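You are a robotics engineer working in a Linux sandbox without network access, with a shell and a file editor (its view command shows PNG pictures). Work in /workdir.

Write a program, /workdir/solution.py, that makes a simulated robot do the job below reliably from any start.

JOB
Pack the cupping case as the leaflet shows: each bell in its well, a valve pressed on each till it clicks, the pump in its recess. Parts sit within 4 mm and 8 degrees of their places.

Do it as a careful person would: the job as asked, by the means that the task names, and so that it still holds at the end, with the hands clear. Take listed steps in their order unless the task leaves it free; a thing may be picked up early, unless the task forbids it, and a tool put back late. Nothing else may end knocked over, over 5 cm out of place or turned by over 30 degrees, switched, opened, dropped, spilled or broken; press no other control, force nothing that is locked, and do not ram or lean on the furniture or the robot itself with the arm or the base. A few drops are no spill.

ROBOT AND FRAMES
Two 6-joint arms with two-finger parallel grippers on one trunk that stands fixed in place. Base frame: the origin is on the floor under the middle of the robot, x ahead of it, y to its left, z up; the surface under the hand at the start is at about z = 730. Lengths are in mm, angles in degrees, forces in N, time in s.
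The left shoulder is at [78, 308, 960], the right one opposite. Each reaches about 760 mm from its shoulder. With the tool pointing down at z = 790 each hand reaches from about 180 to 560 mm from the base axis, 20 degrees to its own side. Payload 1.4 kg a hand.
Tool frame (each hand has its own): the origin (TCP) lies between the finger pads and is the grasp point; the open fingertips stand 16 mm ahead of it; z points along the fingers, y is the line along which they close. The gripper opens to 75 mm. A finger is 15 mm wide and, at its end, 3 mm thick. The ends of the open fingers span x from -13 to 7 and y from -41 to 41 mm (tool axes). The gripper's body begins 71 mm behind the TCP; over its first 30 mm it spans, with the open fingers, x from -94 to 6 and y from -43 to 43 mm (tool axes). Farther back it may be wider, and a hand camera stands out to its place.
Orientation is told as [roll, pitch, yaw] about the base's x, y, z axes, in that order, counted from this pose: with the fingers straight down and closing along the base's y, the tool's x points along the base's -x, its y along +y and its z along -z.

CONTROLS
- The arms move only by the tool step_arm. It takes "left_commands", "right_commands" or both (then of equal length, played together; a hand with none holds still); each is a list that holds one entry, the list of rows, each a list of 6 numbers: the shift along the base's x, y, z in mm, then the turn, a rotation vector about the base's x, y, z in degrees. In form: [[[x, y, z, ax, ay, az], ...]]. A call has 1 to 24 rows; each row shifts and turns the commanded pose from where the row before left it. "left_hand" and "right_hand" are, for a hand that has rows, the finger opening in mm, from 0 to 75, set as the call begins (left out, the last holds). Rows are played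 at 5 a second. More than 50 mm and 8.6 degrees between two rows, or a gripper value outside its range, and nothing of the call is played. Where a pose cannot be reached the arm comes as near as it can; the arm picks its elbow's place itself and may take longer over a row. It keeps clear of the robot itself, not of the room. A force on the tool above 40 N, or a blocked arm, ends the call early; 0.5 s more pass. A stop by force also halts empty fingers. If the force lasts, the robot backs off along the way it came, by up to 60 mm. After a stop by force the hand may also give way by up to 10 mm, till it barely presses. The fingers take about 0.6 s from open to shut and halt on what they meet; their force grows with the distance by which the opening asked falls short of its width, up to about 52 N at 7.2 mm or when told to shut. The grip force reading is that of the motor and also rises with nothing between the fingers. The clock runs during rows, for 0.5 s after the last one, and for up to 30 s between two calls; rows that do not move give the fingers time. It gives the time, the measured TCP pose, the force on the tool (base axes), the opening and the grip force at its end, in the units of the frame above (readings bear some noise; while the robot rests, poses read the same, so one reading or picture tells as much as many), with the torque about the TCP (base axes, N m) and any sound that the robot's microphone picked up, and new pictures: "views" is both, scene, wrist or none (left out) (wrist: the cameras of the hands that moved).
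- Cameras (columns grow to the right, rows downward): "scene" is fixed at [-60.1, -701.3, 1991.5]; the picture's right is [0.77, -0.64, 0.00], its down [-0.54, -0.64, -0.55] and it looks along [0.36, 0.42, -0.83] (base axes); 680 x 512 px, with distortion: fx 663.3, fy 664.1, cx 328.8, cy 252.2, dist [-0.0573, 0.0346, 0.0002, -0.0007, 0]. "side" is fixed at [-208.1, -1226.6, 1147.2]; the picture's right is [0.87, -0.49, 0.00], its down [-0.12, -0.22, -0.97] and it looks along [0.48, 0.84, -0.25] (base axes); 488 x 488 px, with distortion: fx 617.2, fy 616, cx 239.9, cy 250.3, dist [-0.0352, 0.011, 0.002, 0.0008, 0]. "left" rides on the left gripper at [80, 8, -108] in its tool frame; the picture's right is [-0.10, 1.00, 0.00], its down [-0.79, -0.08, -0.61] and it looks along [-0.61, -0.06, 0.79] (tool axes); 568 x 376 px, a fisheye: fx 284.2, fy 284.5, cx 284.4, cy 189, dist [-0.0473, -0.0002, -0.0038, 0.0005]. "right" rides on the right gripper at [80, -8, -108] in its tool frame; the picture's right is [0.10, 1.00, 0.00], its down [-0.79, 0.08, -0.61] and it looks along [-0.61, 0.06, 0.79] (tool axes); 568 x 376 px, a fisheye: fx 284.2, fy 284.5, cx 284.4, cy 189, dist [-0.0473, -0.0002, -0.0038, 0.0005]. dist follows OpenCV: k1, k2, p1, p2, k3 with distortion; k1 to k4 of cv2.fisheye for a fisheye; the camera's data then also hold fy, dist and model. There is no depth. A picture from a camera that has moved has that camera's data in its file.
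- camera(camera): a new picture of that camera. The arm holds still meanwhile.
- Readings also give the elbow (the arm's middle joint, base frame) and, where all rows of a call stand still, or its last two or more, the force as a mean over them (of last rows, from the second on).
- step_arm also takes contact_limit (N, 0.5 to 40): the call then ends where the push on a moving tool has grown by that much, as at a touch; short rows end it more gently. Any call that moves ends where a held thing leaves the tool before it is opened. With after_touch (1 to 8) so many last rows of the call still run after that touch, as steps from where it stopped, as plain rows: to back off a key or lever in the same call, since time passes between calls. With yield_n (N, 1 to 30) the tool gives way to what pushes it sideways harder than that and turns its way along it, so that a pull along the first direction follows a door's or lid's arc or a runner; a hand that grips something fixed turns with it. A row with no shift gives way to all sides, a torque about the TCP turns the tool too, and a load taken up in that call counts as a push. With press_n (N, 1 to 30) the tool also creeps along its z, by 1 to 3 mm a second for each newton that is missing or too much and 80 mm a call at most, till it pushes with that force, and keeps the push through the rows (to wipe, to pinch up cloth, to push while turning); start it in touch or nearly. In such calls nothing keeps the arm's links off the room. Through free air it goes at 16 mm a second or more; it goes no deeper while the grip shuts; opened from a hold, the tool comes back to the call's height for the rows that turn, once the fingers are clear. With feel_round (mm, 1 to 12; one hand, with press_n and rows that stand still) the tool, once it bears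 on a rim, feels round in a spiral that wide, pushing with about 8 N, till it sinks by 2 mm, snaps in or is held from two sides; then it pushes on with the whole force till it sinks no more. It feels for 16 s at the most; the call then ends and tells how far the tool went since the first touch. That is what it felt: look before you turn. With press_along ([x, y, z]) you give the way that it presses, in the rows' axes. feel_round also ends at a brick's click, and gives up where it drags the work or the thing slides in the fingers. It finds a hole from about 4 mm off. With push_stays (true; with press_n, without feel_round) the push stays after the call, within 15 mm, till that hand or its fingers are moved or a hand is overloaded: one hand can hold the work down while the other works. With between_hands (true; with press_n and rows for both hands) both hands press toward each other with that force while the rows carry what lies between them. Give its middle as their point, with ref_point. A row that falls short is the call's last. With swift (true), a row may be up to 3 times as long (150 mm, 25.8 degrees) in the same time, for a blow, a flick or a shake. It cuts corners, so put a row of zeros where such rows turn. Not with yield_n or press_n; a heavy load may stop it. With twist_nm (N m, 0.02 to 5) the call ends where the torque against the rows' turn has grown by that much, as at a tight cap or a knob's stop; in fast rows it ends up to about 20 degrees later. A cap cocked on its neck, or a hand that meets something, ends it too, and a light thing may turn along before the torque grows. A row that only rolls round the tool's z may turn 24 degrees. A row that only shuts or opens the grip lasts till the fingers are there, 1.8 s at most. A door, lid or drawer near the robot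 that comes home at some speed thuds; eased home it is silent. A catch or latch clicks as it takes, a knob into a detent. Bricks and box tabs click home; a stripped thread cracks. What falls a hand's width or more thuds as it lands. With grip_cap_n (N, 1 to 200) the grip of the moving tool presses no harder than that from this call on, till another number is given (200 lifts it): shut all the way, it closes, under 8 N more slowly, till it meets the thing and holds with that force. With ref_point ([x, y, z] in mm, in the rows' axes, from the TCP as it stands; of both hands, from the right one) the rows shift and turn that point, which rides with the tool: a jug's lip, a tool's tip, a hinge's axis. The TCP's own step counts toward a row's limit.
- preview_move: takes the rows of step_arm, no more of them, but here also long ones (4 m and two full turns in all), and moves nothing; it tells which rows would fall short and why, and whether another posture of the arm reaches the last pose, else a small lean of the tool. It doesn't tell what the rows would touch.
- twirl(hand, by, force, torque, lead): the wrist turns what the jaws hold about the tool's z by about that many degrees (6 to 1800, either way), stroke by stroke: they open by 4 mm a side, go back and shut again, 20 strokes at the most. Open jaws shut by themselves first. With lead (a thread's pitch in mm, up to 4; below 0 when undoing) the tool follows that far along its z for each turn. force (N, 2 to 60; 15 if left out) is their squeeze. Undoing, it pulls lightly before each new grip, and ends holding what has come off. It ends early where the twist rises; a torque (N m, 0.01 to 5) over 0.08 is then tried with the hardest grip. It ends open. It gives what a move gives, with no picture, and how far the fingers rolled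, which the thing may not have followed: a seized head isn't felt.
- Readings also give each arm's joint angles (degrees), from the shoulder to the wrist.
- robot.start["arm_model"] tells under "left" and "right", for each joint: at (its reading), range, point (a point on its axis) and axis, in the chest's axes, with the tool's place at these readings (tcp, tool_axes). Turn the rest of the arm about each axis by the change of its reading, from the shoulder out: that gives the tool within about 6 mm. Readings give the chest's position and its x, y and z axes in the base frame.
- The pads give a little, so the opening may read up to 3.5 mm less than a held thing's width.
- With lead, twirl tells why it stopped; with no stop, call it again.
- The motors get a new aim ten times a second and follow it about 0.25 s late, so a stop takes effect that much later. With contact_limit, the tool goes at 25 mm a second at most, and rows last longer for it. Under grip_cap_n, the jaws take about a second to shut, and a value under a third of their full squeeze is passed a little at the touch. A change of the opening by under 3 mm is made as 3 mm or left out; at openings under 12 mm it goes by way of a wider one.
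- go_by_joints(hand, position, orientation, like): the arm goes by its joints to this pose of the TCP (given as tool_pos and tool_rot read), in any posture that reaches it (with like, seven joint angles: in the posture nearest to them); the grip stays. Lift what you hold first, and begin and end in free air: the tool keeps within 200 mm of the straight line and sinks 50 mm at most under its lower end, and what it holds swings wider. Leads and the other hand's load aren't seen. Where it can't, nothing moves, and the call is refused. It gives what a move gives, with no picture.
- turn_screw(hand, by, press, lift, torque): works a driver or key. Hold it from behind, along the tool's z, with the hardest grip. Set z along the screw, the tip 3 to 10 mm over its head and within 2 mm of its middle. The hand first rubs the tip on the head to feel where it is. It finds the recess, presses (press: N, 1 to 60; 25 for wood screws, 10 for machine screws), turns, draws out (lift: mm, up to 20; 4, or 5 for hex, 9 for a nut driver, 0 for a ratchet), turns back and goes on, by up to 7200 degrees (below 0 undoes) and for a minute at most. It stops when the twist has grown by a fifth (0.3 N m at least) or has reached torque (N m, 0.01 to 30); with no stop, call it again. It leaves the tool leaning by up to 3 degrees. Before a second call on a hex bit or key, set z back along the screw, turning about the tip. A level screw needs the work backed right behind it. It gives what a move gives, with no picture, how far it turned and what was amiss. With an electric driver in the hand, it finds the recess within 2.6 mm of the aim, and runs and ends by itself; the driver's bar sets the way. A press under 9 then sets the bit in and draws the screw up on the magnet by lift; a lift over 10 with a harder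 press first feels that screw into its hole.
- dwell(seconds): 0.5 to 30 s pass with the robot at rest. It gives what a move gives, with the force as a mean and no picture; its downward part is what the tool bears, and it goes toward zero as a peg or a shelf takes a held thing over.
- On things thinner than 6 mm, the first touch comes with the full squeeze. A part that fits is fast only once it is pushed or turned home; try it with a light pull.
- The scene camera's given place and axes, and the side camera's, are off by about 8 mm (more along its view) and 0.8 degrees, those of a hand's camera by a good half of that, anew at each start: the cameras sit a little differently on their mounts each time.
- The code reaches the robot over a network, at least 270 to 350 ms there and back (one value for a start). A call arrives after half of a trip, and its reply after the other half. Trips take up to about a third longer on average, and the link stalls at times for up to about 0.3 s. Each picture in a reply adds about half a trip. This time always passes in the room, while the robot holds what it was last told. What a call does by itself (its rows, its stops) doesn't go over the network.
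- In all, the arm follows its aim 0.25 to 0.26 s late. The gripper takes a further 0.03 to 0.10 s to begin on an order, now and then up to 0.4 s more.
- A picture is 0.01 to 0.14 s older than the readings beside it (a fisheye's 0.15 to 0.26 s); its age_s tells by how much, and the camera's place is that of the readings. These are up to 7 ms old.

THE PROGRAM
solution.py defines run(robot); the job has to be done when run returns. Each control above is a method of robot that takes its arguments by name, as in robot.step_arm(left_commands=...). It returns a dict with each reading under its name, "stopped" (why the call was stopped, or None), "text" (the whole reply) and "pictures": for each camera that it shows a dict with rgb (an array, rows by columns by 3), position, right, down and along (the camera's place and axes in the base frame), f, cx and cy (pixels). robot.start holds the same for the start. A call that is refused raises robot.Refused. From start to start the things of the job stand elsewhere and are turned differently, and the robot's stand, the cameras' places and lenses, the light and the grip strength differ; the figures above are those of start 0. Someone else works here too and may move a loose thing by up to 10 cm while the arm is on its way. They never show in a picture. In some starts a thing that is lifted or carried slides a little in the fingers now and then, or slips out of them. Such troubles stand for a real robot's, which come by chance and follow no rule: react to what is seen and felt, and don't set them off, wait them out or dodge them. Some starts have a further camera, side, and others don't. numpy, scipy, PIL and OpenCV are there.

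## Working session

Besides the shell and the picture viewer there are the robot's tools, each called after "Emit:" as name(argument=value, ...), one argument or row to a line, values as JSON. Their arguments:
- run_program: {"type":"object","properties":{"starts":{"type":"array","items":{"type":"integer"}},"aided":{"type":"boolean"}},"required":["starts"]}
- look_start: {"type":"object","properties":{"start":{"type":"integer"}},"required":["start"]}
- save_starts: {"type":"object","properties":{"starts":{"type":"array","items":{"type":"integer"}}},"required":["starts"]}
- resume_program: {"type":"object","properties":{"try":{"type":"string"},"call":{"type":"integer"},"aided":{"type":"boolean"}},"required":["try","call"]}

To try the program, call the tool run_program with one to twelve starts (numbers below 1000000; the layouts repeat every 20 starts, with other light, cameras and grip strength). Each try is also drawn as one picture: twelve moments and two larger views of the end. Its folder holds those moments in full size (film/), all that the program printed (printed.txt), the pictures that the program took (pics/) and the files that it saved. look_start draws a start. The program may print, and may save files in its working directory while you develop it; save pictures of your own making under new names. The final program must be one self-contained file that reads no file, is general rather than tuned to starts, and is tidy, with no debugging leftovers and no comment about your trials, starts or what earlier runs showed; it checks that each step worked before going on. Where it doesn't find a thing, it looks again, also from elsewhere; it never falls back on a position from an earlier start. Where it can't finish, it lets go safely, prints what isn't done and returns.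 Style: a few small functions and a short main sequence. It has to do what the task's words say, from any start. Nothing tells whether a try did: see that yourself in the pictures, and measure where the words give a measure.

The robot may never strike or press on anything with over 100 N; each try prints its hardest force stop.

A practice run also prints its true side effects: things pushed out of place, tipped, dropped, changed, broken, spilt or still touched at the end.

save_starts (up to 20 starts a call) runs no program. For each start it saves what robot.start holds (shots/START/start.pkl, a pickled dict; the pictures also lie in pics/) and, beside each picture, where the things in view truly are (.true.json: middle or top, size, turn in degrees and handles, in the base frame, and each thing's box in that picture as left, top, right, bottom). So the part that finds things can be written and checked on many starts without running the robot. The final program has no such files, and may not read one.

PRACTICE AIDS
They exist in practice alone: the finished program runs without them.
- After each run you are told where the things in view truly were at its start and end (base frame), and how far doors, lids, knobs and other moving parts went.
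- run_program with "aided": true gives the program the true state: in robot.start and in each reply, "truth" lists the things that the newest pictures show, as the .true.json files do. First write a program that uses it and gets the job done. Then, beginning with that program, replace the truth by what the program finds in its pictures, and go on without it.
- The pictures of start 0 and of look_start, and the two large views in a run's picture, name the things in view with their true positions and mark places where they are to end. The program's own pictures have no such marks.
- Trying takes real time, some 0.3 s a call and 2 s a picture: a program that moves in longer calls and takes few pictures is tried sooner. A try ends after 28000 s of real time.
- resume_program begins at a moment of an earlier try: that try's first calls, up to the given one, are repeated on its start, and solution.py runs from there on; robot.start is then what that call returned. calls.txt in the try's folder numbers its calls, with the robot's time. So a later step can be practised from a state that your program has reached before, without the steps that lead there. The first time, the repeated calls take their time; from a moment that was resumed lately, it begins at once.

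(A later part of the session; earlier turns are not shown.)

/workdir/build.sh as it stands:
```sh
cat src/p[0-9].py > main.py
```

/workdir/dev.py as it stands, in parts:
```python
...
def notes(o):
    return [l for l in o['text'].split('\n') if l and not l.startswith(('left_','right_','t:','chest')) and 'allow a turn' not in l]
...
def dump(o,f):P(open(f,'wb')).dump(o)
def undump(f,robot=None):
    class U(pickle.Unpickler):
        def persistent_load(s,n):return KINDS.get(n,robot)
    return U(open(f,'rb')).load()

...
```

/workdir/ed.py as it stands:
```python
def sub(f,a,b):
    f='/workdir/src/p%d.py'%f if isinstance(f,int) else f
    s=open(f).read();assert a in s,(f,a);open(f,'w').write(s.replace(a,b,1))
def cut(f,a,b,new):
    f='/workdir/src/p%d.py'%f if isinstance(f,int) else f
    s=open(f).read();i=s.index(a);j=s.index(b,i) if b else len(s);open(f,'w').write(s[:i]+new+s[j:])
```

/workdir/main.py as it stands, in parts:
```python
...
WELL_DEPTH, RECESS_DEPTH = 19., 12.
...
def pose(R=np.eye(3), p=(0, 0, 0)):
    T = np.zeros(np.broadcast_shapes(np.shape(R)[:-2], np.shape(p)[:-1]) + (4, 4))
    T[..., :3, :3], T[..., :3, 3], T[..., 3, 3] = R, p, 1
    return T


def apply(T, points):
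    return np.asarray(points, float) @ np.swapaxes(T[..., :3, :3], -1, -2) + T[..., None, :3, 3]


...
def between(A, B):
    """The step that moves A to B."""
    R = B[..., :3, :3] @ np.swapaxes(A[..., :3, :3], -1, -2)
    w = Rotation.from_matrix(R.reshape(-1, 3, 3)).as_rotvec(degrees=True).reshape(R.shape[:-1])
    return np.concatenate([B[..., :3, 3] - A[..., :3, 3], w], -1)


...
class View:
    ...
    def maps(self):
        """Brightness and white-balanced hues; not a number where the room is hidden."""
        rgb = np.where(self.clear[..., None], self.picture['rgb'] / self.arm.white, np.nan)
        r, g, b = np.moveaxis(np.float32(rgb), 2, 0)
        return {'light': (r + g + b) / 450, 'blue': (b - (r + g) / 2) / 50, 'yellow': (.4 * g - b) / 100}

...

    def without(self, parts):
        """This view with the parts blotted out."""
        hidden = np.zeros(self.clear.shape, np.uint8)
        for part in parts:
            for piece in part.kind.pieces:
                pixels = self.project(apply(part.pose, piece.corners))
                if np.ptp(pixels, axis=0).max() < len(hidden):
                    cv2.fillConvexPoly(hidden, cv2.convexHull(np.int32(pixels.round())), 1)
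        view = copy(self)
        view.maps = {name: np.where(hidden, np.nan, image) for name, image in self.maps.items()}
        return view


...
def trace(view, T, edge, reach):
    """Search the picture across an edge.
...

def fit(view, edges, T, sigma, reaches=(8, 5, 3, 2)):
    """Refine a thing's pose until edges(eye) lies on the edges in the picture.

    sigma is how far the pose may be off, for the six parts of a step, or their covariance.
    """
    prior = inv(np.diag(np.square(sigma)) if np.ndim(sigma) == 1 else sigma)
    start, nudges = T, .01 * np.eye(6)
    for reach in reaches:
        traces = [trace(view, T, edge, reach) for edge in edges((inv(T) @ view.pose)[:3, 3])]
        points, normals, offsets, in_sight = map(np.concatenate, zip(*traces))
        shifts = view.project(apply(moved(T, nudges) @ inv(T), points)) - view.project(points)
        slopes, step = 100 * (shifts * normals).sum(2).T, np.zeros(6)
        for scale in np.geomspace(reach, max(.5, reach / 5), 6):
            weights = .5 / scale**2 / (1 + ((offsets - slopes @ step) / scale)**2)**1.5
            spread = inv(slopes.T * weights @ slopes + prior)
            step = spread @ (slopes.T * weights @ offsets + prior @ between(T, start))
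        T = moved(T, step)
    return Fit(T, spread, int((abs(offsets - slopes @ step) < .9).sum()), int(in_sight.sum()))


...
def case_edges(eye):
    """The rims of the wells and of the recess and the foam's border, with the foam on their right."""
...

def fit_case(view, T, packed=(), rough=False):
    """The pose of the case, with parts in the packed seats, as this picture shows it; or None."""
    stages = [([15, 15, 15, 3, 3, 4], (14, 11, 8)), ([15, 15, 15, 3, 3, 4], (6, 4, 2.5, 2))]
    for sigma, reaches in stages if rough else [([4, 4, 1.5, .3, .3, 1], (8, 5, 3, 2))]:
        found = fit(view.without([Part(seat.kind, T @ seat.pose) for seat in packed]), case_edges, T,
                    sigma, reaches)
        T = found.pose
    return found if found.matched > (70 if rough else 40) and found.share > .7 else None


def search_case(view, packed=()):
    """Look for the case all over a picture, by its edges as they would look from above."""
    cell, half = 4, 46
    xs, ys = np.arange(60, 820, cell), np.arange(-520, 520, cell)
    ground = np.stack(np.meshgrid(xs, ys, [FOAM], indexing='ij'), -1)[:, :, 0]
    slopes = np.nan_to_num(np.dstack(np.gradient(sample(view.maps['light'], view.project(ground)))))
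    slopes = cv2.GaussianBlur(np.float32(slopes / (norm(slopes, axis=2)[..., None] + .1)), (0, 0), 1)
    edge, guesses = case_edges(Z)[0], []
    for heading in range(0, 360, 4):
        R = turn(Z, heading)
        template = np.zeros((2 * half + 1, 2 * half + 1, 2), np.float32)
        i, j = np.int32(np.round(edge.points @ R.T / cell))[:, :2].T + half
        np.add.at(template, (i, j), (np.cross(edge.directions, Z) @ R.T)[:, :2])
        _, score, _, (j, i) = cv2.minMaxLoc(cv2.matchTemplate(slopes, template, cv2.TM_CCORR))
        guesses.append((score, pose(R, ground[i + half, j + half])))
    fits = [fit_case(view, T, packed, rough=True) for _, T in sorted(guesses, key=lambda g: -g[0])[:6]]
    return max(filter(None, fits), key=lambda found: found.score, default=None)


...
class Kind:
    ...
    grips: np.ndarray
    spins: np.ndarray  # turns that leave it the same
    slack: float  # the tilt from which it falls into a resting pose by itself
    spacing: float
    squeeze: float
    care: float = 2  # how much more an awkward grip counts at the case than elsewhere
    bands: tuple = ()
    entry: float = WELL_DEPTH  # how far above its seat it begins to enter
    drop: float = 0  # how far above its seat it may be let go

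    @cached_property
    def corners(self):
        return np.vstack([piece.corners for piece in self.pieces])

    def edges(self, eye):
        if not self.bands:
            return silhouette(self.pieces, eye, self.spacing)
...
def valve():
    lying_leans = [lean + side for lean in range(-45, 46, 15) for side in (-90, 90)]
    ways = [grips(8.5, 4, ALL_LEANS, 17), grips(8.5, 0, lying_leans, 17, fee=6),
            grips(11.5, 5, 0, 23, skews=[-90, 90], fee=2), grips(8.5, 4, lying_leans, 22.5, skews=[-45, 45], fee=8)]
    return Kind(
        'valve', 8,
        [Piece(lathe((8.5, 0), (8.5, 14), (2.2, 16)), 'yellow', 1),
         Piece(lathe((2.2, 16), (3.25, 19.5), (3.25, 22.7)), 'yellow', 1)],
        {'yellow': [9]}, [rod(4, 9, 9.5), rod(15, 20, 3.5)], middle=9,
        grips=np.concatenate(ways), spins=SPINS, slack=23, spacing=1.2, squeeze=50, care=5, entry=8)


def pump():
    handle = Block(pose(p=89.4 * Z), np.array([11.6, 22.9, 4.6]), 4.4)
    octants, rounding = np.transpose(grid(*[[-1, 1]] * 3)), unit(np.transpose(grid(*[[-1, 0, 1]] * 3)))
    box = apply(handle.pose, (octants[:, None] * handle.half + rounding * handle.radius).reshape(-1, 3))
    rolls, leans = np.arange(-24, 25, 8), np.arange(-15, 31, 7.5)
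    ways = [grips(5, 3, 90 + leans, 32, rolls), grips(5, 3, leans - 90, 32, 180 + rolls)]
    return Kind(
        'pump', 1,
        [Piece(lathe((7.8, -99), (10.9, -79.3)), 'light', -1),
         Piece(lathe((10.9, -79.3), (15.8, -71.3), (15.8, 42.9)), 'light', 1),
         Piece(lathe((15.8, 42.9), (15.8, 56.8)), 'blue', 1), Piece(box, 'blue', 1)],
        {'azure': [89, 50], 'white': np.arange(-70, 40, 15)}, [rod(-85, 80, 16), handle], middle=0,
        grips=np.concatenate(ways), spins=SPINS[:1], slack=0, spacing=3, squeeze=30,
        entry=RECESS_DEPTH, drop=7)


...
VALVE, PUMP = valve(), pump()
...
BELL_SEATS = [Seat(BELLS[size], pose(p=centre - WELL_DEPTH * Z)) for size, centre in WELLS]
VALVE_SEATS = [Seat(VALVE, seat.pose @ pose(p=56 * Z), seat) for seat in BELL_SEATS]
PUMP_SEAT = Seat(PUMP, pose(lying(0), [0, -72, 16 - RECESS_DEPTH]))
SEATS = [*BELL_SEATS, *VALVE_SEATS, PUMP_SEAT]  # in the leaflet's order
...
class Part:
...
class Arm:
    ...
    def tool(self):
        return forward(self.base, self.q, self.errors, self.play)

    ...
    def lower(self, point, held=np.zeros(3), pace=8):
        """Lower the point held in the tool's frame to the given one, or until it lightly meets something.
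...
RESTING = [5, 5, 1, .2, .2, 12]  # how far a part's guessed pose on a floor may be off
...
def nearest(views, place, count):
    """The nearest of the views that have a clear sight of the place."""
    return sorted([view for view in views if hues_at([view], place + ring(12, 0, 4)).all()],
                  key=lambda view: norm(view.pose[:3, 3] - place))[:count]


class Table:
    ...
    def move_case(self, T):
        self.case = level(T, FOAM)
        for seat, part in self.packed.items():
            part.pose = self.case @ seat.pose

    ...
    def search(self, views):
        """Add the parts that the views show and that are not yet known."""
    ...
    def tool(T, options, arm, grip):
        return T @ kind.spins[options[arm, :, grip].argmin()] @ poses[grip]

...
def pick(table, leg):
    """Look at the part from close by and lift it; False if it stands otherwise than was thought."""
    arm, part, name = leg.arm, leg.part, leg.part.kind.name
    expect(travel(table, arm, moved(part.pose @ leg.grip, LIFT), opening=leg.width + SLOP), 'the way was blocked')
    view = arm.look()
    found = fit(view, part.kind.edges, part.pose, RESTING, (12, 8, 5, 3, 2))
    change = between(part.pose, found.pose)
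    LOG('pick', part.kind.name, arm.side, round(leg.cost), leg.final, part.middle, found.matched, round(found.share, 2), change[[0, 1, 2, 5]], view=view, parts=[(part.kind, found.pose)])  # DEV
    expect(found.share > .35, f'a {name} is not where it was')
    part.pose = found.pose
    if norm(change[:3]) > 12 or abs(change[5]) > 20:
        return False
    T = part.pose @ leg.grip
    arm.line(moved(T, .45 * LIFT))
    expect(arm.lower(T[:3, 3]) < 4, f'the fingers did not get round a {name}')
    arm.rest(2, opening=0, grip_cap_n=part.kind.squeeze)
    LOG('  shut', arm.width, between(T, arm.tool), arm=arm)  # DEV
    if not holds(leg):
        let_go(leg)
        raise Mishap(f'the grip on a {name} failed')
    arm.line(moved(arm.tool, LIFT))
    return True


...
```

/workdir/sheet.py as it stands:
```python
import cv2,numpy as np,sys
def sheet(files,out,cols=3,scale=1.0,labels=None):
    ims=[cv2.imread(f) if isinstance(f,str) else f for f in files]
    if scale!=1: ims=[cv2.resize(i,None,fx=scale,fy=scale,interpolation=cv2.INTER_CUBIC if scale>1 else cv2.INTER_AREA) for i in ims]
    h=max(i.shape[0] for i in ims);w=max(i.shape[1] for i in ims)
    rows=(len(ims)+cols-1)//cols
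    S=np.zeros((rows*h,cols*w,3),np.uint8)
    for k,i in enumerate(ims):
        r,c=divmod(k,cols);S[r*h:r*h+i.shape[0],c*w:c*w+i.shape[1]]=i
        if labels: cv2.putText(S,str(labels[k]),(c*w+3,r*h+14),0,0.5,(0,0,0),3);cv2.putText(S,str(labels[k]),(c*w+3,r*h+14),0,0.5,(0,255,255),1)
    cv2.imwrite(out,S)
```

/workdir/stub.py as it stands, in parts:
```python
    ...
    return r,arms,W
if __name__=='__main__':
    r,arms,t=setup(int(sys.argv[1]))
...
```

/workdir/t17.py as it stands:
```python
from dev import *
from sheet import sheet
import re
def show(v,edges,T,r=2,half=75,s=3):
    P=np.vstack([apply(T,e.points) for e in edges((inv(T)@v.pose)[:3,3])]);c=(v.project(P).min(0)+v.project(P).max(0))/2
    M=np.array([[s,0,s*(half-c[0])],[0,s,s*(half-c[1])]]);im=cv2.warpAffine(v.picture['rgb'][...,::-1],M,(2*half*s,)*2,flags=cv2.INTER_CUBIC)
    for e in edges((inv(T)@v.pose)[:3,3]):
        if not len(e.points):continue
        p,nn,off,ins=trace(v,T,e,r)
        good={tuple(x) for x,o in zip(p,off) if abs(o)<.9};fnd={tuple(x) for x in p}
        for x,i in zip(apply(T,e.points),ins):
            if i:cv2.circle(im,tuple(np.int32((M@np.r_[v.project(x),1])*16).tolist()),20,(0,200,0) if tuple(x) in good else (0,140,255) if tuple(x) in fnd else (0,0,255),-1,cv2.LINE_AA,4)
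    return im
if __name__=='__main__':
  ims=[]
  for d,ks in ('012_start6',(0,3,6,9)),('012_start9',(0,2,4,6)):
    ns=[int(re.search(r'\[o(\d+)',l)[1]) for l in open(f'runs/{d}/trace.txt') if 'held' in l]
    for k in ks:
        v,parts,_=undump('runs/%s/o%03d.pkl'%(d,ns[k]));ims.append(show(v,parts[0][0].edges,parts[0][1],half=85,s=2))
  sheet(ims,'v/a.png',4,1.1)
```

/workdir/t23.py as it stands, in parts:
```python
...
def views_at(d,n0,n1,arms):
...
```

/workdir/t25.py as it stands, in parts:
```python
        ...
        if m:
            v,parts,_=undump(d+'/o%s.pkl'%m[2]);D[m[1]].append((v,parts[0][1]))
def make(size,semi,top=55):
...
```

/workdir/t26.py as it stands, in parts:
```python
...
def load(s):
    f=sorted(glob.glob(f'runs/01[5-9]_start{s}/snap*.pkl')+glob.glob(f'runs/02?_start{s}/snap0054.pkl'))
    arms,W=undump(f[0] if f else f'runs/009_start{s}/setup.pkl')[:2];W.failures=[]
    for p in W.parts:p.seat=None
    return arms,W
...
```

```bash
cd /workdir; cat > t28.py <<'E'
from dev import *
def replies(d):
    f=open('runs/%s/log.pkl'%d,'rb');n=0
    while True:
        try:x=pickle.load(f)
        except EOFError:return
        yield n,x[1],x[2];n+=1
def truth(o):
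    t=o.get('truth') or [];return t['things'] if isinstance(t,dict) else t
if __name__=='__main__':
  for d in '018_start26','018_start36':
    for n,k,o in replies(d):
        if o['stopped']:print(d,n,o['stopped'],notes(o),{a:b for a,b in k.items() if 'comm' not in a})
  for n,k,o in replies('018_start31'):
    if n in(0,624,634,648,699):print(n,[t for t in truth(o) if 'pump' in t['name'] or 'case' in t['name']])
  for n,k,o in replies('018_start28'):
    if 400<n<424 and truth(o):print(n,[(t['centre'],t['tilt']) for t in truth(o) if 'valve' in t['name'] and t['centre'][0]<400],notes(o))
E
python3 t28.py; python3 - <<'E'
from sheet import sheet
f=['runs/018_start31/o%03d.jpg'%n for n in (114,115,118)]+['runs/018_start28/o%03d.jpg'%n for n in (119,122,124)]
sheet(f,'v/a.png',3,.6,[x[9:] for x in f])
E
```

```text
018_start26 800 stopped in row 1 (right hand): the arm was blocked; the commanded pose is now the measured one ['stops so far: 1', 'stopped in row 1 (right hand): the arm was blocked; the commanded pose is now the measured one'] {}
018_start36 557 stopped in row 1 (right hand): the arm was blocked (hand on something outside); the commanded pose is now the measured one ['stops so far: 1', 'stopped in row 1 (right hand): the arm was blocked (hand on something outside); the commanded pose is now the measured one'] {}
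0 [{'name': 'cupping case', 'centre': [447.0, 46.0, 744.0], 'size': [290.0, 225.0, 28.0], 'yaw': -91.0, 'tilt': 0, 'foot_top_z': [730.0, 758.0]}, {'name': 'hand pump', 'centre': [272.0, -194.0, 750.0], 'size': [198.0, 56.0, 32.0], 'yaw': 93.0, 'tilt': 0, 'foot_top_z': [734.0, 766.0]}]
624 [{'name': 'cupping case', 'centre': [447.0, 46.0, 744.0], 'size': [290.0, 225.0, 28.0], 'yaw': -91.0, 'tilt': 0, 'foot_top_z': [730.0, 758.0]}, {'name': 'hand pump', 'centre': [270.0, -194.0, 750.0], 'size': [198.0, 56.0, 32.0], 'yaw': 93.0, 'tilt': 8, 'foot_top_z': [730.0, 770.0]}]
634 [{'name': 'cupping case', 'centre': [447.0, 46.0, 744.0], 'size': [290.0, 225.0, 28.0], 'yaw': -91.0, 'tilt': 0, 'foot_top_z': [730.0, 758.0]}, {'name': 'hand pump', 'centre': [378.0, 43.0, 820.0], 'size': [198.0, 56.0, 32.0], 'yaw': -92.0, 'tilt': 10, 'foot_top_z': [797.0, 842.0]}]
648 [{'name': 'cupping case', 'centre': [447.0, 46.0, 744.0], 'size': [290.0, 225.0, 28.0], 'yaw': -91.0, 'tilt': 0, 'foot_top_z': [730.0, 758.0]}, {'name': 'hand pump', 'centre': [376.0, 48.0, 761.0], 'size': [198.0, 56.0, 32.0], 'yaw': -91.0, 'tilt': 13, 'foot_top_z': [735.0, 786.0]}]
699 [{'name': 'cupping case', 'centre': [447.0, 46.0, 744.0], 'size': [290.0, 225.0, 28.0], 'yaw': -91.0, 'tilt': 0, 'foot_top_z': [730.0, 758.0]}, {'name': 'hand pump', 'centre': [376.0, 48.0, 761.0], 'size': [198.0, 56.0, 32.0], 'yaw': -91.0, 'tilt': 13, 'foot_top_z': [735.0, 786.0]}]
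401 [] []
402 [] []
403 [] []
404 [] []
405 [] []
406 [] []
407 [] []
408 [] []
409 [] []
410 [] []
411 [] []
412 [] []
413 [] []
414 [] []
415 [] []
416 [] []
417 [] []
418 [] []
419 [] []
420 [] []
421 [] []
422 [] []
423 [] []
```

View /workdir/v/a.png

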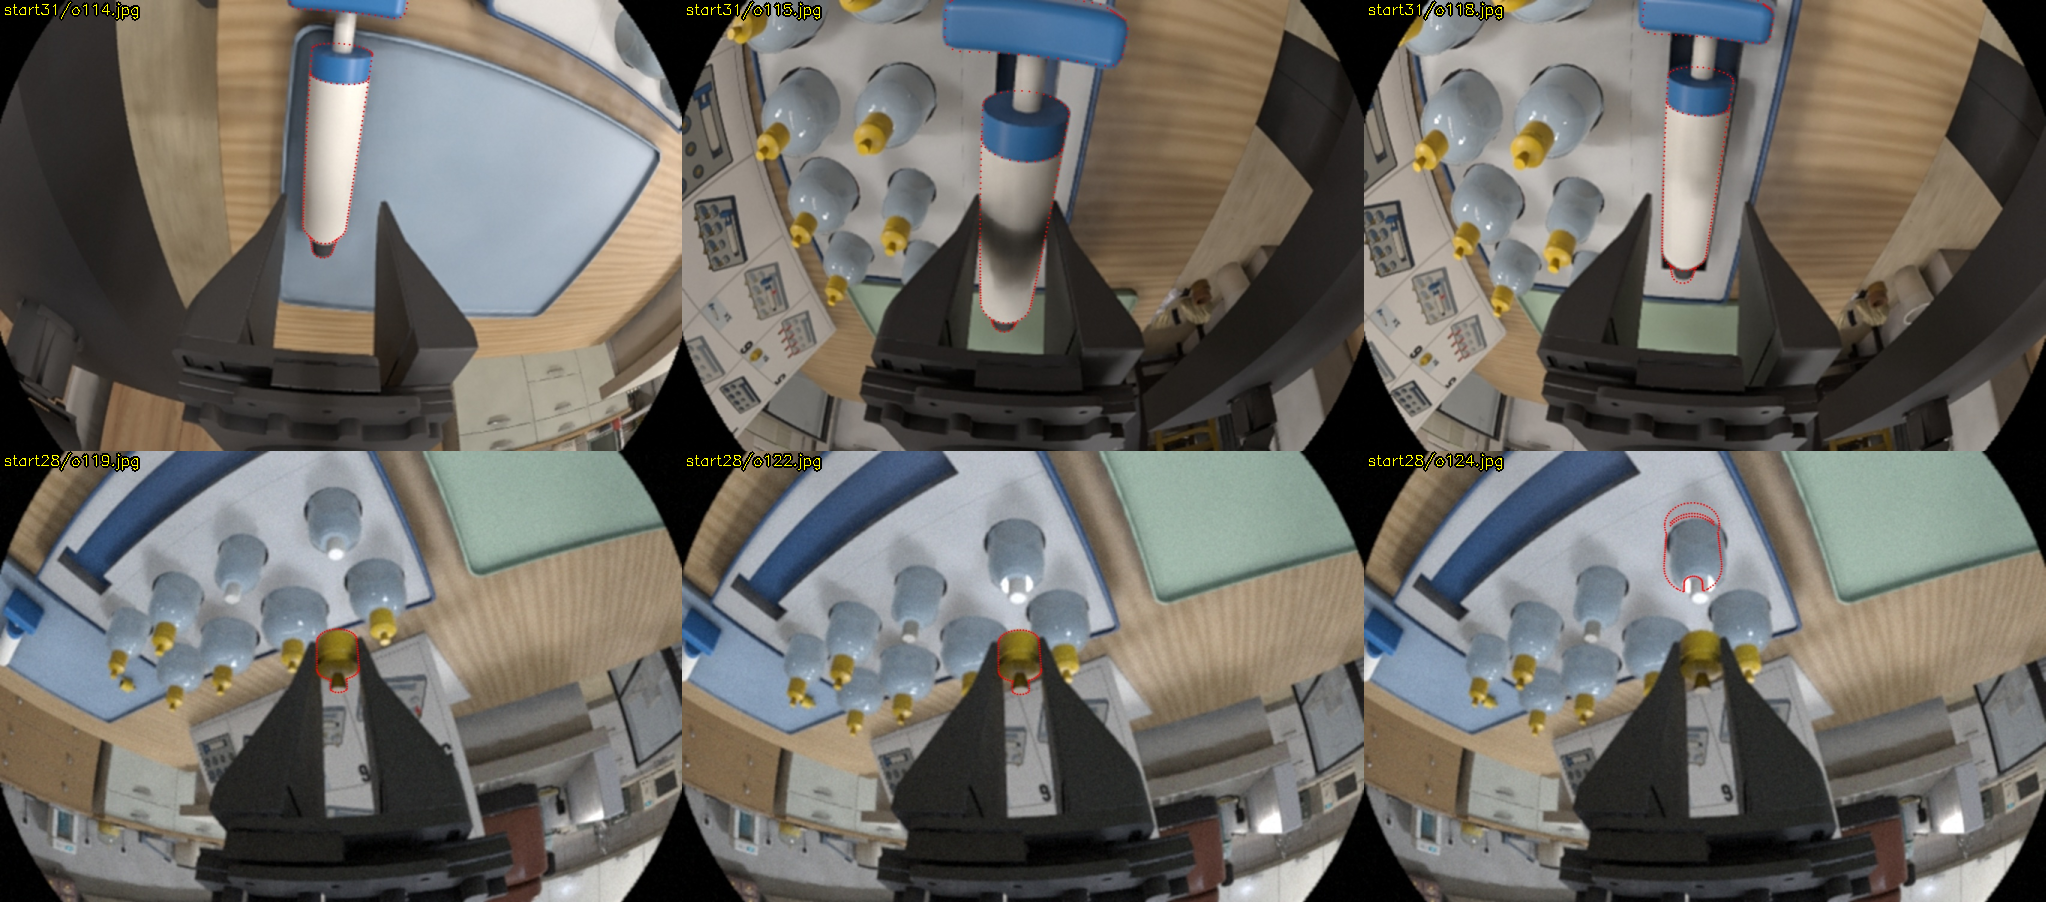

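```bash
cd /workdir; f(){ awk -F'[# ]' -v a=$2 -v b=$3 '$2>=a&&$2<=b' runs/$1/trace.txt | cut -c1-130; echo; }; f 018_start26 792 803; f 018_start36 549 560; python3 - <<'E'
from ed import *
sub(2,'''    def without(self, parts):
        """This view with the parts blotted out."""''','''    def without(self, parts, maps=('light', 'blue', 'yellow')):
        """This view with the parts blotted out of the named maps."""''')
sub(2,"view.maps = {name: np.where(hidden, np.nan, image) for name, image in self.maps.items()}","view.maps = self.maps | {name: np.where(hidden, np.nan, self.maps[name]) for name in maps}")
cut(2,"def fit_case","def search_case",'''def fit_case(view, T, packed=(), rough=False):
    """The pose of the case, with parts in the packed seats, as this picture shows it; or None."""
    def edges(eye):
        return case_edges(eye) + [
            edge._replace(points=apply(seat.pose, edge.points[::4]), directions=edge.directions[::4])
            for seat in packed if seat.host for edge in seat.kind.edges(eye - seat.pose[:3, 3])]

    stages = [([15, 15, 15, 3, 3, 4], (14, 11, 8)), ([15, 15, 15, 3, 3, 4], (6, 4, 2.5, 2))]
    for sigma, reaches in stages if rough else [([4, 4, 1.5, .3, .3, 1], (8, 5, 3, 2))]:
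        found = fit(view.without([Part(seat.kind, T @ seat.pose) for seat in packed], ['light']), edges, T,
                    sigma, reaches)
        T = found.pose
    return found if found.matched > (70 if rough else 40) and found.share > .6 else None


''')
sub(3,"pose(p=56 * Z)","pose(p=55 * Z)")
sub(3,"care=5, entry=8","care=5, entry=9")
sub(8,"arm.lower(T[:3, 3]) < 4,","arm.lower(T[:3, 3]) < 5,")
E
sh build.sh; cat > t29.py <<'E'
from t17 import *
from t28 import replies,truth
import re
main.LOG=lambda *a,**k:0
def table_at(d,n):
    sn=[f for f in sorted(glob.glob(d+'/snap*.pkl')) if int(f[-8:-4])<n][-1];arms,W=undump(sn)
    for p in W.parts:
        if p.seat:p.seat=min([s for s in SEATS if s.kind is p.kind],key=lambda s:norm(s.pose[:3,3]-p.seat.pose[:3,3]))
    return arms,W
if __name__=='__main__':
 for d in sorted(glob.glob('runs/018_*')):
  LL=open(d+'/trace.txt').readlines()
  for i,l in enumerate(LL):
    if ' case ' in l and '[o' in l and ('None' in l or int(re.search(r'\((\d+)',l)[1])<65):
        n=int(re.search(r'\[o(\d+)',l)[1]);v,_,T=undump(d+'/o%03d.pkl'%n);arms,W=table_at(d,int(l[1:].split()[0]))
        if 'held' in LL[i-1]:v=v.without([Part(*undump(d+'/o%03d.pkl'%(n-1))[1][0])])
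        v0=v.without([p for p in W.parts if p.seat]);f0=fit(v0,case_edges,W.case,[4,4,1.5,.3,.3,1])
        f=fit_case(v,W.case,W.packed)
        print(d[9:],n,len(W.packed),f0.matched,round(f0.share,2),between(W.case,f0.pose)[[0,1,2,5]].round(1),'|',f and (f.matched,round(f.share,2),between(W.case,f.pose)[[0,1,2,5]].round(1)))
E
python3 t29.py | awk 'NR%2==0 || $3==16'
```

```text
#793   held 47 0.85 [ 0.9  0.9 -0.1] slid 48 0.86 [-0.3  2.5 -3.1] F[0.3, -1.8, 0.7] 
#795       low [-0.   0.1 12.8] 0 F[0.4, 1.5, 2.0] 
#796       low [ 0.2 -0.3  5.4] 0.6 F[0.4, -0.2, 1.5] 
#797       low [0.6 1.1 1.7] 2.35 F[0.0, -1.2, 3.2] 
#798       low [0.6 2.2 1.8] 4.37 F[-0.1, 0.2, 2.2] 
#799       low [0.9 2.4 1.4] 6.01 F[0.0, 1.0, 3.8] 
#800       low [1.6 3.2 2.6] 9.2 F[0.3, -0.4, -0.5] stops so far: 1 | stopped in row 1 (right hand): the arm was blocked; the comm
#800   down [0.1 0.2 1. ] 2.87 F[0.3, -0.4, -0.5] stops so far: 1 | stopped in row 1 (right hand): the arm was blocked; the comman
#802 plan 17.0 0.0 0.48 

#549 plan 17.0 0.0 12.64 
#551 pick valve right 13 False [ 420.4 -200.3  742.5] 69 0.99 [-0.8 -0.6 -0.7 -0.8] [o112]
#553       low [ 0.3  0.8 22.6] 0 F[0.7, -0.1, 3.7] 
#554       low [-0.4  0.5 13.7] 0 F[-1.8, -1.1, 2.8] 
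#555       low [-0.6  0.3  5.8] 0.1 F[-0.9, -1.3, 2.6] 
#556       low [-0.6  0.7  3.6] 3.69 F[-5.0, -2.6, 9.9] 
#557       low [-0.4  2.   3.4] 7.09 F[0.3, -0.6, 1.5] stops so far: 1 | stopped in row 1 (right hand): the arm was blocked (hand 
#558   shut 15.8 [-0.2  1.9  3.5  0.4 -0.6  1.2] F[-0.9, 0.6, 0.6] stops so far: 1

start22 158 16 59 0.91 [ 1.2 -1.1  0.4 -0.1] | (112, 0.72, array([ 1.1, -0.9,  0.3, -0.2]))
start25 55 5 77 0.79 [-0.7 -0.1  0.4 -0.1] | (77, 0.79, array([-0.7, -0.1,  0.4, -0.1]))
start25 71 8 24 0.77 [-0.4 -0.9  0.7  0. ] | None
start25 77 9 52 0.88 [-0.5  0.7  0.3  0.2] | (60, 0.81, array([-0.3,  0.1,  0.2,  0.3]))
start25 83 10 34 0.89 [ 1.3 -0.6  0.1 -0.1] | (66, 0.81, array([ 2. , -0.3, -0.2, -0.3]))
start25 91 11 56 0.89 [ 1.4 -0.3  0.5 -0.1] | (98, 0.8, array([ 1.4, -0.3,  0.5, -0.2]))
start25 135 16 52 0.9 [0.2 2.2 0.4 0. ] | (101, 0.64, array([-0.2,  2.1, -0.1, -0. ]))
start26 29 2 65 0.88 [0.2 0.5 0.4 0.2] | (65, 0.88, array([0.2, 0.5, 0.4, 0.2]))
start26 33 2 66 0.9 [ 0.6 -0.6  0.   0.1] | (66, 0.9, array([ 0.6, -0.6,  0. ,  0.1]))
start26 37 2 67 0.92 [ 0.2 -0.6  0.4  0.1] | (67, 0.92, array([ 0.2, -0.6,  0.4,  0.1]))
start26 42 2 64 0.71 [ 0.3 -0.6  0.1  0.2] | (64, 0.71, array([ 0.3, -0.6,  0.1,  0.2]))
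start26 66 5 64 0.76 [-0.5  0.2  0.5  0.1] | (64, 0.76, array([-0.5,  0.2,  0.5,  0.1]))
start26 82 8 27 0.9 [ 0.3  0.7 -0.5 -0. ] | None
start26 90 9 41 0.93 [ 0.2  0.6  0.1 -0. ] | (57, 0.85, array([-0.2,  1.1,  0.5,  0.1]))
start26 106 11 63 0.94 [ 2.3  1.4 -0.7 -0.1] | (103, 0.84, array([ 2. ,  1.8, -1.3, -0.3]))
start26 164 16 42 0.79 [-1.4  0.2  0.4 -0. ] | (103, 0.64, array([-1.7,  0.4, -0.4, -0. ]))
start28 49 5 61 0.69 [-0.5  0.5  1.2  0. ] | (61, 0.69, array([-0.5,  0.5,  1.2,  0. ]))
start28 67 8 27 0.73 [-0.3  0.8  0.5 -0. ] | None
start28 75 9 51 0.98 [-1.7  0.8  0.5  0.3] | (62, 0.84, array([-2. ,  1.3,  0.4,  0.1]))
start28 83 10 30 0.97 [ 0.7 -0.7  0.2 -0.1] | (59, 0.77, array([-0.4, -1.5,  0.2,  0.5]))
start28 92 11 30 0.86 [-0.5 -0.6  0.7 -0. ] | (61, 0.66, array([ 0.1, -1. ,  0.4,  0.2]))
start28 143 16 25 0.68 [-0.2  2.4  0.2  0.1] | (103, 0.7, array([ 0.5,  1.9, -0.3,  1. ]))
start28 146 16 35 0.73 [ 0.3 -0.5  1.  -0.2] | (101, 0.69, array([ 0.4, -0.4,  0.9,  0.6]))
start28 149 16 33 0.94 [-1.2  1.5  0.6  0.2] | (108, 0.72, array([-0.4,  1.4,  0.2,  0.8]))
start28 152 16 40 0.77 [0.1 1.3 0.7 0. ] | (107, 0.7, array([0.2, 0.5, 1. , 0.6]))
start28 155 16 57 0.88 [0.8 0.  0.6 0. ] | (116, 0.68, array([ 0.6, -0. ,  0.6,  0.2]))
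start29 40 3 69 0.77 [-0.3  1.2  0.7 -0.1] | (69, 0.77, array([-0.3,  1.2,  0.7, -0.1]))
start29 141 16 36 0.86 [-1.1 -0.4  0.  -0.2] | (112, 0.76, array([-1.7, -0.3, -0.1, -0. ]))
start29 144 16 31 0.65 [-0.   1.5  0.   0.1] | (93, 0.67, array([-1. ,  1.3,  0.1,  0. ]))
start29 147 16 14 0.93 [-1.  -0.6  0.9 -0.2] | (94, 0.7, array([-1.4, -1. ,  0.3,  0. ]))
start29 150 16 36 0.8 [-0.9  0.6  0.1  0.2] | (104, 0.74, array([-1.5,  0.5,  0.1,  0.2]))
start29 153 16 30 0.88 [ 0.2 -0.5  0.4 -0.1] | (111, 0.74, array([-0.7, -0.5, -0. ,  0.1]))
start29 156 16 14 0.88 [-0.4 -1.1  1.  -0.2] | (97, 0.72, array([-1.1, -1.2,  0.4, -0.1]))
start30 43 8 20 0.91 [-0.8 -0.4  0.5  0.1] | None
start30 51 9 31 0.78 [-1.  -0.4  0.2  0.2] | (47, 0.81, array([-1. , -0.3,  0.2,  0.2]))
start30 59 10 39 0.91 [-1.4  0.6  0.2  0.2] | (63, 0.78, array([-1. ,  0.4,  0.2,  0.4]))
start30 67 11 59 0.98 [-0.4 -0.5 -0.2 -0.1] | (99, 0.79, array([-0.2,  0.5, -0.1, -0.4]))
start30 125 16 40 0.77 [0.7 2.  0.3 0.1] | (107, 0.73, array([0.6, 1.5, 0.4, 0.3]))
start30 128 16 12 0.67 [-1.6  0.2  0.4 -0. ] | (90, 0.64, array([-1.5, -0.5,  0.6,  0.2]))
start30 131 16 55 0.85 [0.  1.6 0.6 0.2] | (125, 0.71, array([-0.1,  1.5,  0.6,  0.2]))
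start30 132 16 100 0.75 [-0.7  1.4  0.4  0.1] | (174, 0.74, array([-0.8,  1.5,  0.4,  0.2]))
start31 29 5 69 0.73 [-0.6  0.1  0.6  0.2] | (69, 0.73, array([-0.6,  0.1,  0.6,  0.2]))
start31 45 8 36 0.97 [-0.6  0.5  0.6  0.1] | None
start31 53 9 27 0.77 [0.1 0.4 0.2 0.1] | (45, 0.82, array([ 0.3,  0.7,  0.3, -0. ]))
start31 61 10 29 0.88 [ 0.8 -0.1 -0.   0.1] | (53, 0.7, array([ 0.8, -0. ,  0.1, -0. ]))
start31 69 11 35 0.92 [ 1.8  0.9 -0.6  0.1] | (79, 0.8, array([ 1.2,  1.9, -0.7, -0.5]))
start31 116 16 49 0.89 [-0.6  1.7  0.5  0.1] | (117, 0.7, array([-0.6,  1.6,  0.3,  0.2]))
start31 117 16 103 0.73 [-0.6  1.2  0.2  0.2] | (168, 0.67, array([-0.7,  1.2,  0.2,  0.2]))
start36 71 9 49 0.89 [0.1 1.4 0.1 0.1] | (65, 0.87, array([0.1, 1.6, 0.1, 0.1]))
start36 79 10 51 0.86 [ 0.2 -1.5 -0.1  0. ] | (85, 0.86, array([ 0.1, -1.3,  0. , -0.1]))
start36 140 16 39 0.81 [-0.5  1.5  0.2  0. ] | (103, 0.67, array([-0.9,  1.7, -0.2,  0.2]))
start36 143 16 23 0.82 [-0.2  2.3  0.2 -0.1] | (119, 0.77, array([-0.5,  2.4, -0.4,  0.1]))
start36 146 16 58 0.85 [ 0.   1.5  0.7 -0. ] | (120, 0.65, array([-0.1,  1.7,  0.4,  0.1]))
```

```bash
cd /workdir; python3 - <<'E'
from ed import *
sub(2,'''    def without(self, parts, maps=('light', 'blue', 'yellow')):
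        """This view with the parts blotted out of the named maps."""''','''    def without(self, parts):
        """This view with the parts blotted out."""''')
sub(2,"view.maps = self.maps | {name: np.where(hidden, np.nan, self.maps[name]) for name in maps}","view.maps = {name: np.where(hidden, np.nan, image) for name, image in self.maps.items()}")
cut(2,"def fit_case","def search_case",'''def fit_case(view, T, packed=(), rough=False):
    """The pose of the case, with parts in the packed seats, as this picture shows it; or None."""
    stages = [([15, 15, 15, 3, 3, 4], (14, 11, 8)), ([15, 15, 15, 3, 3, 4], (6, 4, 2.5, 2))]
    for sigma, reaches in stages if rough else [([3, 3, 1.5, .3, .3, .7], (8, 5, 3, 2))]:
        found = fit(view.without([Part(seat.kind, T @ seat.pose) for seat in packed]), case_edges, T,
                    sigma, reaches)
        T = found.pose
    return found if found.matched > (70 if rough else 10) and found.share > (.7 if rough else .6) else None


''')
cut(2,"def fit(view","    start, nudges",'''def fit(view, edges, T, sigma, reaches=(8, 5, 3, 2), spin=0):
    """Refine a thing's pose until edges(eye) lies on the edges in the picture.

    sigma is how far the pose may be off, for the six parts of a step, or their covariance;
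    spin is how much farther the thing may be turned about its own axis.
    """
    spin = spin * np.r_[0, 0, 0, T[:3, 2]]
    prior = inv((np.diag(np.square(sigma)) if np.ndim(sigma) == 1 else sigma) + np.outer(spin, spin))
''')
sub(3,"    drop: float = 0","    roll: float = 0  # how far it may lie rolled about its axis, where that shows\n    drop: float = 0")
sub(3,"entry=RECESS_DEPTH, drop=7","entry=RECESS_DEPTH, roll=8, drop=7")
E
sh build.sh; cat > t30.py <<'E'
from t29 import *
for d in sorted(glob.glob('runs/018_*')+glob.glob('runs/016_start1')):
  LL=open(d+'/trace.txt').readlines();TR={n:[(t['tilt'],t['centre'][2]) for t in truth(o) if 'pump' in t['name']] for n,k,o in replies(d[5:])}
  for l in LL:
    m=re.search(r'\[o(\d+)',l)
    if m and 'case' not in l:
        v,parts,_=undump(d+'/o%s.pkl'%m[1])
        if parts[0][0] is not PUMP:continue
        T=parts[0][1];w=l.split()[1];n=int(l[1:].split()[0])
        if w=='pick':f=fit(v,PUMP.edges,T,RESTING,(12,8,5,3,2),8)
        elif w=='held':
            ax=np.kron(np.eye(2),v.tool[:3,:3])*[2,.5,2,.4,.5,.4];f=fit(v,PUMP.edges,T,ax@ax.T,(12,8,5,3,2),8)
        else:f=fit(v,PUMP.packed_edges,T,[2,2,1,.3,.3,.3],(8,6,4,2.5,2),8)
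        ang=lambda T:np.degrees(np.arcsin(T[2,1:3])).round(1)
        print(d[9:],n,w,TR[n],ang(T),'->',ang(f.pose),f.matched,round(f.share,2),between(T,f.pose)[:3].round(1))
E
python3 t30.py
```

```text
start1 810 pick [(0, 750.0)] [ 0.  -0.2] -> [ 3.7 -0.3] 164 0.91 [-0. -0. -0.]
start1 831 packed [(0, 758.0)] [-0.  -0.1] -> [ 0.9 -0.1] 72 0.94 [-0.1  0.  -0.3]
start22 833 pick [(0, 750.0)] [ 0.  -0.2] -> [ 0.5 -0.2] 151 0.93 [-0.   0.   0.1]
start22 854 packed [(0, 758.0)] [-0.   0.2] -> [-3.5  0.3] 69 0.93 [ 0.3  0.  -0.5]
start25 621 pick [(0, 750.0)] [-0.  -0.1] -> [-2.6 -0.2] 144 0.92 [-0.1  0.1  0.3]
start25 642 packed [(0, 758.0)] [-0.1 -0.1] -> [-1.7 -0. ] 35 0.8 [ 0.  0. -0.]
start26 833 pick [(0, 750.0)] [-0.  -0.1] -> [ 0.5 -0.1] 151 0.91 [0.  0.  0.1]
start26 858 packed [(0, 758.0)] [ 0.1 -0.2] -> [ 0.8 -0.2] 44 0.83 [-0.   0.1 -0.1]
start28 845 pick [(0, 750.0)] [ 0.  -0.2] -> [ 2.  -0.3] 138 0.9 [-0.   0.1  0.3]
start28 922 pick [(0, 750.0)] [ 0.  -0.1] -> [-1.6 -0.2] 152 0.9 [-0.   0.   0.1]
start28 998 pick [(0, 750.0)] [ 0.  -0.2] -> [ 1.3 -0.3] 139 0.9 [-0.   0.1  0.2]
start28 1075 pick [(0, 750.0)] [ 0.  -0.1] -> [-2.8 -0.2] 148 0.92 [-0.   0.   0.1]
start28 1150 pick [(0, 750.0)] [ 0.1 -0.1] -> [ 0.6 -0.1] 149 0.83 [0.  0.  0.3]
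start28 1174 packed [(0, 758.0)] [ 0.1 -0.1] -> [ 3.9 -0. ] 61 0.65 [ 0.3 -0.1 -0.1]
start29 723 pick [(0, 750.0)] [ 0.  -0.3] -> [ 2.1 -0.2] 144 0.93 [-0.   0.1  0.1]
start29 797 pick [(0, 750.0)] [ 0.  -0.2] -> [-1.1 -0.2] 163 0.93 [-0.   0.   0.2]
start29 870 pick [(0, 750.0)] [ 0.  -0.2] -> [-0.5 -0.1] 123 0.92 [-0.   0.2  0.2]
start29 943 pick [(0, 750.0)] [ 0.  -0.2] -> [-1.3 -0.2] 158 0.91 [-0.   0.   0.2]
start29 1016 pick [(0, 750.0)] [ 0.  -0.3] -> [ 0.4 -0.3] 141 0.91 [0.  0.1 0.2]
start29 1089 pick [(0, 750.0)] [ 0.  -0.2] -> [-0.1 -0.2] 123 0.92 [-0.   0.2  0.2]
start30 652 pick [(0, 750.0)] [ 0. -0.] -> [ 1.6 -0.1] 144 0.9 [-0.   0.   0.1]
start30 730 pick [(0, 750.0)] [ 0.  -0.1] -> [ 3.1 -0.1] 126 0.91 [0.  0.1 0.1]
start30 805 pick [(0, 750.0)] [ 0.  -0.1] -> [ 1.3 -0. ] 159 0.8 [-0.   0.   0.1]
start30 829 packed [(0, 758.0)] [0.1 0. ] -> [1.2 0.1] 60 0.62 [ 0.1  0.  -0.3]
start31 624 pick [(8, 750.0)] [ 0.  -0.1] -> [-4.9 -0.1] 160 0.9 [-0.   0.   0.3]
start31 648 packed [(13, 761.0)] [-0.  -0.1] -> [-5.6 -0.1] 47 0.59 [-0.2 -0.2  0.5]
start36 734 pick [(0, 750.0)] [-0.  -0.1] -> [-0.2 -0.2] 145 0.9 [-0.  0.  0.]
start36 809 pick [(0, 750.0)] [-0.  -0.1] -> [ 0.4 -0.1] 126 0.88 [0.  0.  0.1]
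start36 885 pick [(0, 750.0)] [-0. -0.] -> [-0.2 -0.1] 161 0.89 [-0. -0. -0.]
start36 908 packed [(0, 758.0)] [ 0.1 -0. ] -> [-0.2  0. ] 74 0.85 [-0.   0.  -0.3]
```

```bash
cd /workdir; cat > t31.py <<'E'
from t29 import *
D=[]
for d in sorted(glob.glob('runs/018_*')+glob.glob('runs/016_start1')):
  LL=open(d+'/trace.txt').readlines()
  for i,l in enumerate(LL):
    m=re.search(r'\[o(\d+)',l)
    if not m:continue
    n=int(m[1]);w=l.split()[1]
    if w=='case':
        if 'held' not in LL[i-1]:continue
        n-=1;w='held'
    v,parts,_=undump(d+'/o%03d.pkl'%n)
    if parts[0][0] is PUMP:D.append((d[9:],w,v,parts[0][1]))
dump(D,'pumps.pkl')
ims=[];lab=[]
for d,w,v,T in D:
    if w!='held':continue
    ax=np.kron(np.eye(2),v.tool[:3,:3])*[2,.5,2,.4,.5,.4];f=fit(v,PUMP.edges,T,ax@ax.T,(12,8,5,3,2),8)
    print(d,np.degrees(np.arcsin(T[2,1:3])).round(1),np.degrees(np.arcsin(f.pose[2,1:3])).round(1),f.matched,round(f.share,2))
    if d[5:] in('31','25','22','26','1','36') and d not in lab:ims.append(show(v,lambda e:PUMP.edges(e)[2:],f.pose,half=90,s=3));lab.append(d)
sheet(ims,'v/a.png',3,1,lab)
E
python3 t31.py
```

```text
start1 [-0.9  0.1] [ 1.5 -0.1] 84 0.63
start22 [-0.3 -0.2] [ 0.6 -0.2] 109 0.78
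start25 [-0.9  0.1] [-0.5  0.1] 87 0.69
start26 [-1.   0.7] [-0.4  0.6] 96 0.71
start28 [-0.7  1.5] [-0.4  1.6] 86 0.65
start28 [-1.1  0.5] [-1.1  0.5] 88 0.65
start28 [-1.1  0.7] [-1.2  0.7] 90 0.66
start28 [-0.8  0.5] [0.2 0.5] 88 0.64
start28 [-1.2 -0.5] [ 1.1 -0.7] 84 0.58
start29 [-0.1  0.4] [0.  0.4] 109 0.77
start29 [-0.3 -0.1] [-0.2 -0.1] 96 0.72
start29 [-0.   1.1] [-0.3  1.1] 100 0.83
start29 [-0.2  0.3] [1.3 0.3] 93 0.69
start29 [0.3 1.1] [0.4 1.1] 108 0.77
start29 [0.4 1. ] [0.3 1. ] 102 0.84
start30 [-1.2  0.3] [-1.4  0.3] 92 0.66
start30 [-0.5  0.7] [-0.6  0.7] 89 0.7
start30 [-1.2 -0.2] [ 3.  -0.2] 61 0.43
start31 [-1.   0.7] [-8.8  0.9] 105 0.69
start36 [-0.8  0.8] [-0.5  0.9] 102 0.72
start36 [-1. -0.] [-3.6 -0. ] 101 0.77
start36 [-0.6 -0.9] [-1.9 -1.4] 85 0.6
```

View /workdir/v/a.png

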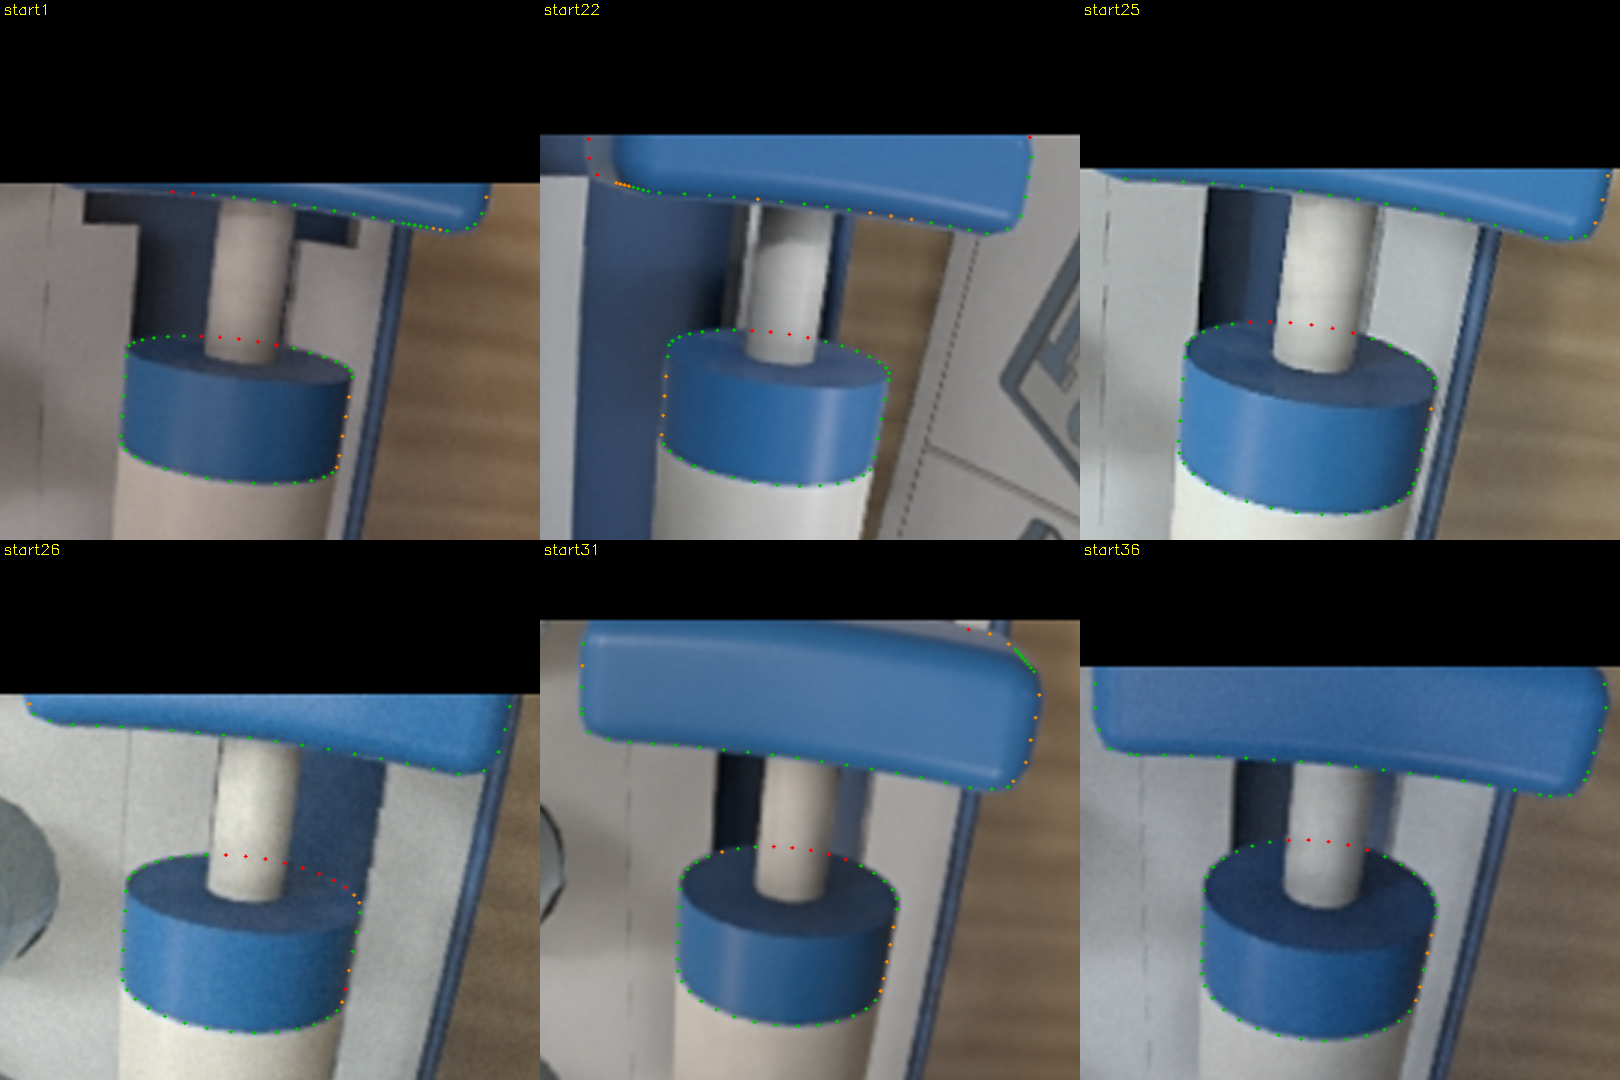

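```bash
cd /workdir; sed -n 1,22p t23.py; cat > t32.py <<'E'
from t29 import *
from t23 import views_at
for s,n in (31,699),(25,693),(22,905),(30,880),(36,959),(26,909):
    d='runs/018_start%d'%s;arms,W=table_at(d,n)
    V=views_at(d[5:],n-51,n,arms);W.failures=[]
    W.move_case(max(filter(None,[fit_case(v,W.case,W.packed) for v in V]),key=lambda f:f.score).pose)
    p=Part(PUMP,W.case@PUMP_SEAT.pose);W.parts=[q for q in W.parts if q.seat]
    print(s)
    for v in nearest(V,p.middle,7):
        eye=v.pose[:3,3];vv=v.without([o for o in W.parts if norm(o.middle-eye)<norm(p.middle-eye)])
        f=fit(vv,PUMP.packed_edges,p.pose,[2,2,1,.3,.3,.3],(8,6,4,2.5,2),8);a=p.pose[:3,2]
        print('  ',apply(inv(W.case),[eye])[0].round(),f.matched,round(f.share,2),between(p.pose,f.pose)[:3].round(1),'roll',(between(p.pose,f.pose)[3:]@a).round(1),np.sqrt(a@f.spread[3:,3:]@a).round(1))
E
python3 t32.py
```

```text
from dev import *
# offline check of seat recognition on a re-survey of an earlier try
def views_at(d,n0,n1,arms):
    V=[];f=open(d+'/log.pkl','rb');i=0
    while i<=n1:
        n,k,o=pickle.load(f)
        for a in arms:a.note(o)
        if i>=n0 and n!='start':
            for a in arms:
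                if a.side in o['pictures']:V.append(View(a,dict(o['pictures'][a.side],rgb=cv2.imdecode(o['pictures'][a.side]['rgb'],1))))
        i+=1
    return V
if __name__=='__main__':
  main.LOG=lambda *a,**k:print(*a[:4]) if a[0]=='map' else 0
  for d,n0,n1 in ('015_start1',104,156),('015_start2',417,468),('015_start3',183,234),('015_start2',1368,1420):
    arms,W=undump(f'runs/{d}/snap0054.pkl');V=views_at('runs/'+d,n0,n1,arms);t0=time.time()
    W.map(V);print(d,len(V),round(time.time()-t0),[(p.kind.name,p.middle.round()) for p in W.parts if not p.seat and abs(W.floor(p.middle)-732)>4])
    print([sum(W.fit_packed(v,p) is not None for v in nearest(V,p.middle,4)) for p in W.packed.values()])Traceback (most recent call last):
  File "/workdir/t32.py", line 5, in <module>
    V=views_at(d[5:],n-51,n,arms);W.failures=[]
  File "/workdir/t23.py", line 4, in views_at
    V=[];f=open(d+'/log.pkl','rb');i=0
           ~~~~^^^^^^^^^^^^^^^^^^^
FileNotFoundError: [Errno 2] No such file or directory: '018_start31/log.pkl'
```

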